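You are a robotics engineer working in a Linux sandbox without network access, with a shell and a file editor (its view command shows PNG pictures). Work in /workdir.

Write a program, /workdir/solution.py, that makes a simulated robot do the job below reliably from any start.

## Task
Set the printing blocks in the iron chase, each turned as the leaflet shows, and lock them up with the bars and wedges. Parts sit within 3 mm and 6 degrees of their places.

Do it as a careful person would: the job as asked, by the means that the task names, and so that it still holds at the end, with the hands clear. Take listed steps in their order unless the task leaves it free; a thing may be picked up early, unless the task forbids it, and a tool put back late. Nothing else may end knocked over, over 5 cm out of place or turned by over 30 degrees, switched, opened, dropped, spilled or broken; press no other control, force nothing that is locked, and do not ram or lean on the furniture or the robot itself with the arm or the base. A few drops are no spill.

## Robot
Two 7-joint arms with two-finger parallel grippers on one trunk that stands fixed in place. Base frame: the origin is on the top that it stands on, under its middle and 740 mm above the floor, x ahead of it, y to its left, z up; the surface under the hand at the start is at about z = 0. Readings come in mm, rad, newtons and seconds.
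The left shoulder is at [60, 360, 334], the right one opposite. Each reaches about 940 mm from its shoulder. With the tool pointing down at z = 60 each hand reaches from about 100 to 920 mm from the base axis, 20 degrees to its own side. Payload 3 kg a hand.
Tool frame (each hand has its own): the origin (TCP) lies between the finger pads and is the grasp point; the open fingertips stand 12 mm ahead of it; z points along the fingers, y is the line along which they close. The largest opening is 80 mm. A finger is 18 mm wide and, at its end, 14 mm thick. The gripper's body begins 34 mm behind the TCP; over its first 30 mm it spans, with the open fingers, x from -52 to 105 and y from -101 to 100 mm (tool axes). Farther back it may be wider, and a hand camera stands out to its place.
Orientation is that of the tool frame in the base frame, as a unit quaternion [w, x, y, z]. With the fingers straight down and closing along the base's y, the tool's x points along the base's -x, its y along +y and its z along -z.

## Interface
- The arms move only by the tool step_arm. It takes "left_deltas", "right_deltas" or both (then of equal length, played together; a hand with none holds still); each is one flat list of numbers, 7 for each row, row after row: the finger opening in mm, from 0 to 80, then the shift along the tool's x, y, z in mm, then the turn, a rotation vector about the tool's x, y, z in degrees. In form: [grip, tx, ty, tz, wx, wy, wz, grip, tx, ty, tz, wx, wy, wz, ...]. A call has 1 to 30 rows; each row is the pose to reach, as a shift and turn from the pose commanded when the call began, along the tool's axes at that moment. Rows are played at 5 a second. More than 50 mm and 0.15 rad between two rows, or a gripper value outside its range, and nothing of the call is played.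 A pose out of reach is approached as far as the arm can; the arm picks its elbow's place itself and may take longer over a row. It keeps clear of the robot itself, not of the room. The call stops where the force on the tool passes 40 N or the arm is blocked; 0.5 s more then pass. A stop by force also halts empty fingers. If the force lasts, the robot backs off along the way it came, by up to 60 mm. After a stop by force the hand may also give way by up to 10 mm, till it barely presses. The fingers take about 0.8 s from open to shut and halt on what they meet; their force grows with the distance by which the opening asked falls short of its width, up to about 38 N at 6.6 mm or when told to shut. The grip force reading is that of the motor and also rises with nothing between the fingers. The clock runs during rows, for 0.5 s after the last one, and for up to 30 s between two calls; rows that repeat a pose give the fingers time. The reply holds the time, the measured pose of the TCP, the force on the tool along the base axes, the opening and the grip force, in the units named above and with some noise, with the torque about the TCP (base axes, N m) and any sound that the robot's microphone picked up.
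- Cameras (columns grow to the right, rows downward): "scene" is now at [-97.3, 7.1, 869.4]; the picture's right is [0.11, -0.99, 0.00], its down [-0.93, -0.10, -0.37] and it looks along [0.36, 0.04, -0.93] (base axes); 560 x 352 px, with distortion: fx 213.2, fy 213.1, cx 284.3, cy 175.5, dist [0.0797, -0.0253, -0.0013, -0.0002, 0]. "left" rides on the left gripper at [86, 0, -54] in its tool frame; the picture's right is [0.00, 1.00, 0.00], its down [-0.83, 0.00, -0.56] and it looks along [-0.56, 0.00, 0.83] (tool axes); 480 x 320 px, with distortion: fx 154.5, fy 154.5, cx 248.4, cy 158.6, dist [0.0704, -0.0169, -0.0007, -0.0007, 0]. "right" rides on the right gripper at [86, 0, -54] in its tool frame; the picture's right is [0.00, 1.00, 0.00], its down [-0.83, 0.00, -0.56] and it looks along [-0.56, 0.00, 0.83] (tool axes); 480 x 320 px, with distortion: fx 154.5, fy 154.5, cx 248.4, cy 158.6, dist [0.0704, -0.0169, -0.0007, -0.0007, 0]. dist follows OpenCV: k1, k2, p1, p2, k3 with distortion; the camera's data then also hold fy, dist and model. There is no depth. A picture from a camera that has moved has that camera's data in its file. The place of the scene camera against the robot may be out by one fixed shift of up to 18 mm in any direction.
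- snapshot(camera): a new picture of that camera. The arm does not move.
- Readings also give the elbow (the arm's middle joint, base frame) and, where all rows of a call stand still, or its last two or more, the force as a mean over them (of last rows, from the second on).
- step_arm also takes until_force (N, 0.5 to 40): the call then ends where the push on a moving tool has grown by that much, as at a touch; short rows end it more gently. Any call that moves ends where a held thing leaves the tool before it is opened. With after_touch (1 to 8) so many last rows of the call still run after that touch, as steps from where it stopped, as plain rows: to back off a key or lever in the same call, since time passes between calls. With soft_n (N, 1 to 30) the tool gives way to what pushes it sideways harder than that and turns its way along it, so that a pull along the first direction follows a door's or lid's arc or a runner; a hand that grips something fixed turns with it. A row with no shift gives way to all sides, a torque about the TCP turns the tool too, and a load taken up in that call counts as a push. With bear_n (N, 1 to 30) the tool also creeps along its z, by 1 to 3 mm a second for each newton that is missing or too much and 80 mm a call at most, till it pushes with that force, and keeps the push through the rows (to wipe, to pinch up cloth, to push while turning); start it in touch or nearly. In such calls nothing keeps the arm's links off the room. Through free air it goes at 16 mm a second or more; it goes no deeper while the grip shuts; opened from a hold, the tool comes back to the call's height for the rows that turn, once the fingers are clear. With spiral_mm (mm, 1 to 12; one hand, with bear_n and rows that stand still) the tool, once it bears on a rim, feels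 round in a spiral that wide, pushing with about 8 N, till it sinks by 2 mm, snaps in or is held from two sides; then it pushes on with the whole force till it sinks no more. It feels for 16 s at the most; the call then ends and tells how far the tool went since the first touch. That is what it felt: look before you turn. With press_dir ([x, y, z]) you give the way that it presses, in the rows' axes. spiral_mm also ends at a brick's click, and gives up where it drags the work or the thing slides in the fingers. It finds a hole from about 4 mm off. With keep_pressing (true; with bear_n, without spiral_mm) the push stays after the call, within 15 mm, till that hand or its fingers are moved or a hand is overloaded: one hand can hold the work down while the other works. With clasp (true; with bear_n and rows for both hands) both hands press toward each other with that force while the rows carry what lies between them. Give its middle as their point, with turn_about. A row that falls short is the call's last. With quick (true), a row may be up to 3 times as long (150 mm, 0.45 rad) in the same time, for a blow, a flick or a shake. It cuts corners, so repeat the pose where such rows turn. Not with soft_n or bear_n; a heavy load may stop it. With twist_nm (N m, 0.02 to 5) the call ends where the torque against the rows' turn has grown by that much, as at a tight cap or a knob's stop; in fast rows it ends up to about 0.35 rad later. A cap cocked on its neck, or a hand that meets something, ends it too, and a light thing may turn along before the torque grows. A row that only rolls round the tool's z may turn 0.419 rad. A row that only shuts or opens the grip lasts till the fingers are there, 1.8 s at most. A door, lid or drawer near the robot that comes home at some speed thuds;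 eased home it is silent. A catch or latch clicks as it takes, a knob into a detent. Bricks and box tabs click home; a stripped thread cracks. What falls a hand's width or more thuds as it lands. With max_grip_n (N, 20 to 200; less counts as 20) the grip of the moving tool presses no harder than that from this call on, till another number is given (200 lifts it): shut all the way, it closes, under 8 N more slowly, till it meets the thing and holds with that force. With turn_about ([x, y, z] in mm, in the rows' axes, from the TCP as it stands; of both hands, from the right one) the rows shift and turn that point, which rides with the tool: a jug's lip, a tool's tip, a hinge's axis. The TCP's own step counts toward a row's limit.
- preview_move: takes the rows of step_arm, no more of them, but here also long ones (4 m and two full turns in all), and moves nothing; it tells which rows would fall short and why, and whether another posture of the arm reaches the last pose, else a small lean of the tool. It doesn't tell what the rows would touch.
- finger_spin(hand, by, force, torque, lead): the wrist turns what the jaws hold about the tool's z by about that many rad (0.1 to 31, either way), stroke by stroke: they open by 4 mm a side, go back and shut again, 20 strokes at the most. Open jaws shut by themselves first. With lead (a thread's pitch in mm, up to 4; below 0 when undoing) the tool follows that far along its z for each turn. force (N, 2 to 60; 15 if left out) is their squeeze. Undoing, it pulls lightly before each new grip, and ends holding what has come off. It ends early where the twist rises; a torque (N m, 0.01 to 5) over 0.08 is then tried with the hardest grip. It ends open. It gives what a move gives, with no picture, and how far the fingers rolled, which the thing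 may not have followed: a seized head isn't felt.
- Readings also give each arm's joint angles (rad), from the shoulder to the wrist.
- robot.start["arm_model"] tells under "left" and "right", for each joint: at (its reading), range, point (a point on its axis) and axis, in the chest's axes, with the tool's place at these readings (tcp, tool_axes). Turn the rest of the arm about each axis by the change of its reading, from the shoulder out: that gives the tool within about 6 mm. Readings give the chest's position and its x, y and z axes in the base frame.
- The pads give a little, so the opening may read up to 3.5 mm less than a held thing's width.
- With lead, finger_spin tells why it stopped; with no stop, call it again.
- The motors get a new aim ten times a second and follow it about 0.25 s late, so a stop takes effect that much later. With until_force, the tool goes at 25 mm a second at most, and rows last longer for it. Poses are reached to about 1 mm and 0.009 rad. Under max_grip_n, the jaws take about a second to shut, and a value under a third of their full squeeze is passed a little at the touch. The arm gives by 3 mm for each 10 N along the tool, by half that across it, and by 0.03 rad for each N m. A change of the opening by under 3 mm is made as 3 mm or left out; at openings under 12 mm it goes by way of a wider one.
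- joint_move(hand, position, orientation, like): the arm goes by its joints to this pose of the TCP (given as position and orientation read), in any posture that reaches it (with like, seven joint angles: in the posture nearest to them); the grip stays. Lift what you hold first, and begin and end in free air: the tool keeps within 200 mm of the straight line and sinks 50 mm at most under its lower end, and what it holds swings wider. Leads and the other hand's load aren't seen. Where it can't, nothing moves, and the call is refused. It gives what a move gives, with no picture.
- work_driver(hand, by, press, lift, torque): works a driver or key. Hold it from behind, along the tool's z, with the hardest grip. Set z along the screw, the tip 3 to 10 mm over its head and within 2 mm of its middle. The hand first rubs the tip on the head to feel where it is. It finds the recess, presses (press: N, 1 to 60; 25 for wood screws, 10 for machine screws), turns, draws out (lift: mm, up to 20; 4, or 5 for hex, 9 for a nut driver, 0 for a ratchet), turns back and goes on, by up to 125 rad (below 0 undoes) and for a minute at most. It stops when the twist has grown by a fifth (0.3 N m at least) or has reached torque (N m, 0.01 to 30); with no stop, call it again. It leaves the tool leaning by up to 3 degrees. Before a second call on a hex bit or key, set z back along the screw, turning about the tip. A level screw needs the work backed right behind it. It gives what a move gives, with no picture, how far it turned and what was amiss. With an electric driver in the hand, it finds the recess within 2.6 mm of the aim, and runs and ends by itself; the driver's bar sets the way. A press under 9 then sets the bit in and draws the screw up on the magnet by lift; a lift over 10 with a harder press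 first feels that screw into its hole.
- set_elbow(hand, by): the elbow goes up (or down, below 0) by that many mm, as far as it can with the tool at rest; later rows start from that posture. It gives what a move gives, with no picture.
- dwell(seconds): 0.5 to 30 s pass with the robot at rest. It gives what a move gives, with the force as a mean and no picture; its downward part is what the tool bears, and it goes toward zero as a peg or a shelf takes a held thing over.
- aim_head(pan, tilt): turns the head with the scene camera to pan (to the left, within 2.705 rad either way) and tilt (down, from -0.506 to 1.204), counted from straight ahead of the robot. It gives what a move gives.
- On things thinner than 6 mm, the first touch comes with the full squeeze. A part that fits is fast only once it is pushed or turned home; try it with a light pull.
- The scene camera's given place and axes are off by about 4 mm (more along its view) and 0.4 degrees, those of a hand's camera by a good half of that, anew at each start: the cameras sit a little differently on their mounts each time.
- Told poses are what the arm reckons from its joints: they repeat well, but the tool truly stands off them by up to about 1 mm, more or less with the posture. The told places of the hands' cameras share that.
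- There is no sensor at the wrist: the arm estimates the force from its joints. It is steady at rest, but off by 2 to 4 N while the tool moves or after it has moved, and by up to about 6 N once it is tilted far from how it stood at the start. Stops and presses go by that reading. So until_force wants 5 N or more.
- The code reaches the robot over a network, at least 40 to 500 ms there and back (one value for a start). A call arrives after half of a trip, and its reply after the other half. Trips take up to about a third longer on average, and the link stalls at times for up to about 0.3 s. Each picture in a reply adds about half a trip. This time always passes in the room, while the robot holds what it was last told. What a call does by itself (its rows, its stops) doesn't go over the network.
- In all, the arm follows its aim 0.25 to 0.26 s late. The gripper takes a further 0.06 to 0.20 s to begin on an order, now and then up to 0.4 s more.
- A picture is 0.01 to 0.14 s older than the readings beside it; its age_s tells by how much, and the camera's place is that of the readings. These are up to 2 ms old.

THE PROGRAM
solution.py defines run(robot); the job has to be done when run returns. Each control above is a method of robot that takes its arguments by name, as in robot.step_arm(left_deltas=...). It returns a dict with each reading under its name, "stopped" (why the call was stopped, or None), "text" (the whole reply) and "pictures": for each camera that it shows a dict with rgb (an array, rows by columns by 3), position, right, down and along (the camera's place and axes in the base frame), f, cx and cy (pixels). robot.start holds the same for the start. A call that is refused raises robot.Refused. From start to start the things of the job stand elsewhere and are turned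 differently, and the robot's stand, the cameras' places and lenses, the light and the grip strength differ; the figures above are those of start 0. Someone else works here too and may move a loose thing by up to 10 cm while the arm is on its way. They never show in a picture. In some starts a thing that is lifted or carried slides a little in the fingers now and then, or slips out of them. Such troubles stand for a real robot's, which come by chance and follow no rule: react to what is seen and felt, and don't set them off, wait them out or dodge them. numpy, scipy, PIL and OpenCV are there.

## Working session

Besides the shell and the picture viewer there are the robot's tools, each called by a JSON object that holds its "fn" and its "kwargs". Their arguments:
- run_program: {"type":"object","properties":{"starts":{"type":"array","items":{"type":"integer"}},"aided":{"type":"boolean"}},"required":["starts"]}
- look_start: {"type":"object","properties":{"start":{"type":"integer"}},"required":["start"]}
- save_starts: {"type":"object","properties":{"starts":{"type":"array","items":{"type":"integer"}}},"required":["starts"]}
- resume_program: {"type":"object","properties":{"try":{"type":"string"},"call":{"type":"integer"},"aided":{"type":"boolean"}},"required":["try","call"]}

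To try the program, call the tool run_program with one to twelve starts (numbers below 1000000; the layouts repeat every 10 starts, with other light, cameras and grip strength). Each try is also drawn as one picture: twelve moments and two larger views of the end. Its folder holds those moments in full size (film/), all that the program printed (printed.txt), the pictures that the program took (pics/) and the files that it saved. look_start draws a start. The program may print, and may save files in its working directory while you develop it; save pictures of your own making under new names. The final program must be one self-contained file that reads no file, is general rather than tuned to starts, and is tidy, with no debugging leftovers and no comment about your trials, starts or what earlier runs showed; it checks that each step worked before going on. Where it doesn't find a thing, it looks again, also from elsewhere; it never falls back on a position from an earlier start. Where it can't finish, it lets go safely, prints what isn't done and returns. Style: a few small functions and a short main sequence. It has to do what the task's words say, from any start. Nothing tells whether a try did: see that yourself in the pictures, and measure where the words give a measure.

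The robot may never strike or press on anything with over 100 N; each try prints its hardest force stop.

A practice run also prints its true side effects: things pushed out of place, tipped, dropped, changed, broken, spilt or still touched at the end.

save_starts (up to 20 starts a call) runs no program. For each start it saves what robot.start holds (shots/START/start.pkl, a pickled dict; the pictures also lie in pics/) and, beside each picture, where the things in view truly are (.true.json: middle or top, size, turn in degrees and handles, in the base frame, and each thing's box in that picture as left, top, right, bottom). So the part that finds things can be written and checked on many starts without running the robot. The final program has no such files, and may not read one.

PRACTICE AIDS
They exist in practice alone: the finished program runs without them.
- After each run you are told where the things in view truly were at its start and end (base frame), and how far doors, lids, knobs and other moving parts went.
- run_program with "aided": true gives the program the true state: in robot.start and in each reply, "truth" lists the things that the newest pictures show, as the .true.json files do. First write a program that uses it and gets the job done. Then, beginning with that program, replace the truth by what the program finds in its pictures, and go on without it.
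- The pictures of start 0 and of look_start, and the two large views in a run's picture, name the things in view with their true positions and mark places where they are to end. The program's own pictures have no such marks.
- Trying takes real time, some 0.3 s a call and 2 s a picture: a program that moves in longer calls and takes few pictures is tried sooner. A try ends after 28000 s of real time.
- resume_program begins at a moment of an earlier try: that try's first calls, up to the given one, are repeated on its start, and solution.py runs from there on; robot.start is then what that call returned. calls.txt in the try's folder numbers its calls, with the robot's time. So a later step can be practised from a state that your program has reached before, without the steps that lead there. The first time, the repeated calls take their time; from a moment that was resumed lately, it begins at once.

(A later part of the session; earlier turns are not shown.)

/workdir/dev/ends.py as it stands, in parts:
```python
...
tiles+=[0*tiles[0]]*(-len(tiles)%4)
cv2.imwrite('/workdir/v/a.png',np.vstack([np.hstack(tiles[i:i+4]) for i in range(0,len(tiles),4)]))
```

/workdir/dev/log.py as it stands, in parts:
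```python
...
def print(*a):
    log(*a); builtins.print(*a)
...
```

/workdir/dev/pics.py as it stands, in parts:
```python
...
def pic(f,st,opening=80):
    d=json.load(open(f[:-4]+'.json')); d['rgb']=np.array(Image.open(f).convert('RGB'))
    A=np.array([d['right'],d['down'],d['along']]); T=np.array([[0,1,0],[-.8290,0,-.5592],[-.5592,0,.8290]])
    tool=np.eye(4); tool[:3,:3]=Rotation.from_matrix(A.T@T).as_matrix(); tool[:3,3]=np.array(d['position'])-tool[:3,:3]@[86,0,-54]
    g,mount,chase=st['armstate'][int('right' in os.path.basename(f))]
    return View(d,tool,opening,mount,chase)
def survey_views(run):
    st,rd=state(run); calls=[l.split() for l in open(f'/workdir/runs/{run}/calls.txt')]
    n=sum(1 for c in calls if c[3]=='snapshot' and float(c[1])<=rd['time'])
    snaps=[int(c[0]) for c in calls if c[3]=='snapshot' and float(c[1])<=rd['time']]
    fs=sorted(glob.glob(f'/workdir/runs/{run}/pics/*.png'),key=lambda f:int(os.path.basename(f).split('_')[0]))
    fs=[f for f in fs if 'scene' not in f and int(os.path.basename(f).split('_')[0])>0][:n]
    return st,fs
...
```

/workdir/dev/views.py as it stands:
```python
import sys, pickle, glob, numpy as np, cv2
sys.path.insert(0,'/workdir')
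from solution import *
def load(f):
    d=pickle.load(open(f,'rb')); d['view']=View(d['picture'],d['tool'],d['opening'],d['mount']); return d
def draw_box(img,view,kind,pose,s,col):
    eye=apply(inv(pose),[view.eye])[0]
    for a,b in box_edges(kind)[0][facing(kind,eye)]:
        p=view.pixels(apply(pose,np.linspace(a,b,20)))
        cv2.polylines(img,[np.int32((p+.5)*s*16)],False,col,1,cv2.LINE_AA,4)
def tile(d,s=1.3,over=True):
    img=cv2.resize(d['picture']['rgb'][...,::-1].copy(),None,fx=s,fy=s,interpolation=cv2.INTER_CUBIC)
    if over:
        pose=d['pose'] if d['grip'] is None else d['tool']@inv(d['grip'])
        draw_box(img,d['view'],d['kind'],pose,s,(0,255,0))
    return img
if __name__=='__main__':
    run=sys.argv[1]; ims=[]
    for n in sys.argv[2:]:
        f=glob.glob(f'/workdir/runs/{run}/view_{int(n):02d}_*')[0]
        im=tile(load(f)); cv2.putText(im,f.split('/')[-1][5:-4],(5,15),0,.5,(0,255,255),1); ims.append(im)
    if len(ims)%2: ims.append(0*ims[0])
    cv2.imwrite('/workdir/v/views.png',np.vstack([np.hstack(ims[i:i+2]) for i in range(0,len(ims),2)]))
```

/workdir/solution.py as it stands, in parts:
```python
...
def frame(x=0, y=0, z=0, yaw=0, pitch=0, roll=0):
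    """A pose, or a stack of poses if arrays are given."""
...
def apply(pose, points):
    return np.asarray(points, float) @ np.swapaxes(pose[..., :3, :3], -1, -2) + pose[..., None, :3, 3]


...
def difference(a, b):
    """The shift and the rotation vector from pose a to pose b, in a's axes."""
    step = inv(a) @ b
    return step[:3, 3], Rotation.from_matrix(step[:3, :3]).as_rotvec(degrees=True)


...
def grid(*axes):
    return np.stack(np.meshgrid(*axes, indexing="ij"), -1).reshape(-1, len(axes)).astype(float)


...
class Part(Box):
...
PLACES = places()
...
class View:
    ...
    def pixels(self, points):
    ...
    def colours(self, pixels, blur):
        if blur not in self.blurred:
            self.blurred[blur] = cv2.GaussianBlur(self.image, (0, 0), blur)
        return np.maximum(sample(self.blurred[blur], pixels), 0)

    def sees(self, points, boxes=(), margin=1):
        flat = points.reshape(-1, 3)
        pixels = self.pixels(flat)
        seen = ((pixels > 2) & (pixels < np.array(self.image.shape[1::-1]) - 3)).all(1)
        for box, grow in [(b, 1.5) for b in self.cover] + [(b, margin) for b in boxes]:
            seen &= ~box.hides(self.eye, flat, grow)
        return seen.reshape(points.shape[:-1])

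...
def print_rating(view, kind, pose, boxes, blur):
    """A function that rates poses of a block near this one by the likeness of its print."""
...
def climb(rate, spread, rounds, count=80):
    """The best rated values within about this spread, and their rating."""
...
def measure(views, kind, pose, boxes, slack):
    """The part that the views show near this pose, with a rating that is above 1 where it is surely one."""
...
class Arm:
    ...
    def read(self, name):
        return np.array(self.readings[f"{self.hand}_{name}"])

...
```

```bash
cd /workdir/dev; for d in ../runs/034_*; do cmp -s $d/solution.py ../solution.py && echo -n "same " || echo -n "DIFFERENT "; done; echo; cat ../runs/034_*/printed.txt | sed -E 's/(a|the) (leaf|petal|ring|wave|wedge|long bar|short bar) /X /' | sort | uniq -c; grep -c slipped ../runs/034_*/printed.txt
cat > ends2.py <<'E'
import builtins
from pics import *
# the wedges measured against the laid blocks in the try's last hand pictures
np.set_printoptions(precision=1,suppress=True,linewidth=170)
CY={0:139.5,1:89.5,2:-10,3:190,4:189.5,5:-110,6:-10,7:-10,8:189.5,9:190}
tiles=[]
for run in sys.argv[1:]:
    run=os.path.basename(run); s=int(run.split('start')[1]); ch=frame(306,CY[s%10]); st={'armstate':[(0,np.eye(4),ch)]*2}
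    fs=sorted((f for f in glob.glob(f'/workdir/runs/{run}/pics/*.png') if 'scene' not in f),key=lambda f:int(os.path.basename(f).split('_')[0]))[-3:]
    W=[p for p in PLACES if p.kind=='wedge']; pts=np.vstack([apply(ch@p.pose,grid([-1,1],[-1,1],[1])*p.half) for p in W])
    v=max((pic(f,st,0) for f in fs),key=lambda v:v.sees(pts).sum()+.001*v.eye[2])
    R=[(print_rating(v,p.kind,ch@p.pose,(),b),p) for b in (2.,) for p in PLACES[:12]]
    for blur,mm in ((2.5,6),(1.2,1.5)):
        R=[(print_rating(v,p.kind,ch@p.pose,(),blur),p) for p in PLACES[:12]]
        best,r=climb(lambda t:np.mean([f(ch@frame(*t.T)@p.pose) for f,p in R if f],0),(mm,mm,mm,mm/4,mm/6,mm/6),16,90); ch=ch@frame(*best)
    out=[]
    for p in W:
        others=[Part(q.kind,ch@q.pose) for q in PLACES if q is not p]
        m=measure([v],'wedge',ch@p.pose,others,(6,6,8)); d=np.r_[difference(ch@p.pose,m.pose)]
        out.append('%.1f mm %.1f deg (%.1f)'%(np.hypot(*d[:2]),abs(d[5]),m.rating))
    builtins.print(run,'%.2f'%r,' | '.join(out))
    xs,ys=np.arange(120,-120,-.9),np.arange(140,-140,-.9)
    P=apply(ch,grid(xs,ys,[32])).reshape(len(xs),len(ys),3)
    im=np.ascontiguousarray(np.uint8(255*(v.colours(v.pixels(P),.3).clip(0,255)[...,::-1]/255)**.8))
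    for p in W: cv2.polylines(im,[np.int32([[(140-y)/.9,(120-x)/.9] for x,y,_ in apply(p.pose,np.array([[1,1,1],[1,-1,1],[-1,-1,1],[-1,1,1]])*p.half)])],True,(0,255,0),1)
    cv2.putText(im,run,(4,14),0,.5,(0,255,255),1)
    film=cv2.imread(f'/workdir/runs/{run}/film.png'); sc=cv2.resize(film[400:600,960:1280],(im.shape[1],195))
    tiles.append(np.vstack([im,sc]))
cv2.imwrite('/workdir/v/a.png',np.vstack([np.hstack(tiles[i:i+5]) for i in range(0,len(tiles),5)]))
E
python ends2.py ../runs/034_* 2>&1 | head -20
```

```text
same same same same same same same same same same 
      6 Trying again: X is not where it was.
     10 Trying again: X slipped out of the fingers.
      3 Trying again: the left arm finds no way.
      2 Trying again: there is no room to get at X this way.
../runs/034_start1000/printed.txt:1
../runs/034_start101/printed.txt:0
../runs/034_start212/printed.txt:0
../runs/034_start323/printed.txt:3
../runs/034_start434/printed.txt:0
../runs/034_start545/printed.txt:3
../runs/034_start656/printed.txt:0
../runs/034_start767/printed.txt:2
../runs/034_start878/printed.txt:0
../runs/034_start989/printed.txt:1
034_start1000 0.93 0.4 mm 0.2 deg (1.9) | 1.3 mm 0.3 deg (1.7) | 1.0 mm 0.3 deg (2.0)
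034_start101 0.94 0.5 mm 0.6 deg (1.7) | 1.1 mm 0.8 deg (1.6) | 0.6 mm 0.2 deg (2.0)
034_start212 0.94 0.6 mm 0.3 deg (1.6) | 0.6 mm 1.5 deg (1.6) | 0.8 mm 0.6 deg (2.0)
034_start323 0.94 0.3 mm 0.3 deg (1.8) | 2.0 mm 0.2 deg (1.5) | 1.4 mm 1.1 deg (2.0)
034_start434 0.94 0.2 mm 0.2 deg (1.7) | 0.3 mm 0.2 deg (1.6) | 0.5 mm 0.2 deg (2.0)
034_start545 0.89 1.7 mm 3.0 deg (2.1) | 1.3 mm 1.8 deg (2.0) | 1.4 mm 0.8 deg (1.8)
034_start656 0.93 0.4 mm 0.5 deg (1.8) | 0.4 mm 0.2 deg (1.7) | 0.4 mm 0.1 deg (2.2)
034_start767 0.93 0.3 mm 0.0 deg (1.9) | 1.1 mm 0.3 deg (1.7) | 0.7 mm 0.6 deg (2.1)
034_start878 0.94 0.2 mm 0.5 deg (1.6) | 2.0 mm 0.9 deg (1.5) | 0.6 mm 0.0 deg (1.9)
034_start989 0.91 2.2 mm 5.8 deg (1.8) | 1.1 mm 0.4 deg (2.0) | 0.7 mm 0.8 deg (1.7)
```

View /workdir/v/a.png

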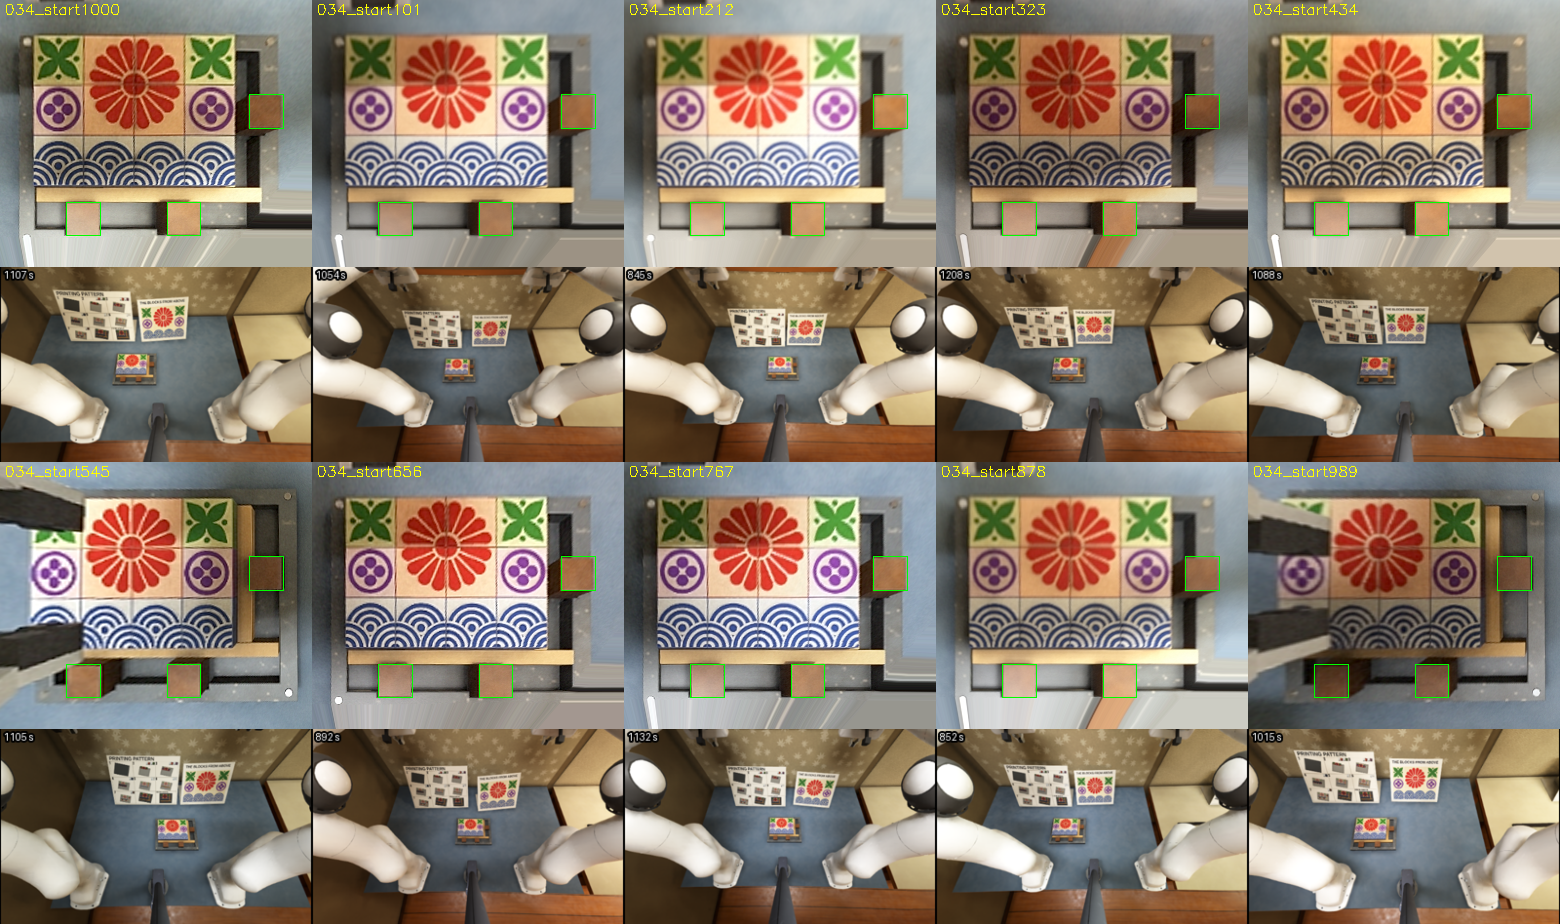

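```bash
cd /workdir && ls -l solution.py && wc -l solution.py && python3 -c "import ast;ast.parse(open('solution.py').read());print('parses')" && grep -nE "open\(|truth|pickle|imwrite|\.save\(|np\.load|imread" solution.py; sed -n 1,40p solution.py
```

```text
-rw-r--r-- 1 agent agent 75910 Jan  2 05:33 solution.py
1569 solution.py
parses
"""Sets the printing blocks in the chase as the leaflet shows and locks them up.

The hand cameras find the chase and the parts. Each block and bar is set down beside its place, where the
fingers have room, and slid home with the shut fingertips. The wedges are pressed into their notches last.

Lengths are in mm, angles of frames in degrees, joint angles in rad. Poses are 4 x 4 matrices.
"""
from collections import Counter, namedtuple
from contextlib import suppress
from itertools import combinations, product

import cv2
import numpy as np
from scipy import ndimage
from scipy.sparse.csgraph import dijkstra
from scipy.spatial.transform import Rotation

inv = np.linalg.inv
RNG = np.random.default_rng(0)


class Stuck(Exception):
    """There is no way to go on."""


class Trouble(Exception):
    """A step did not work out."""


class Lost(Trouble):
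    """A part is not where it was thought to be."""

    def __init__(self, part, how):
        super().__init__(f"a {part.kind} {how}")
        self.part = part


# ---------------------------------------------------------------- geometry

def frame(x=0, y=0, z=0, yaw=0, pitch=0, roll=0):
```

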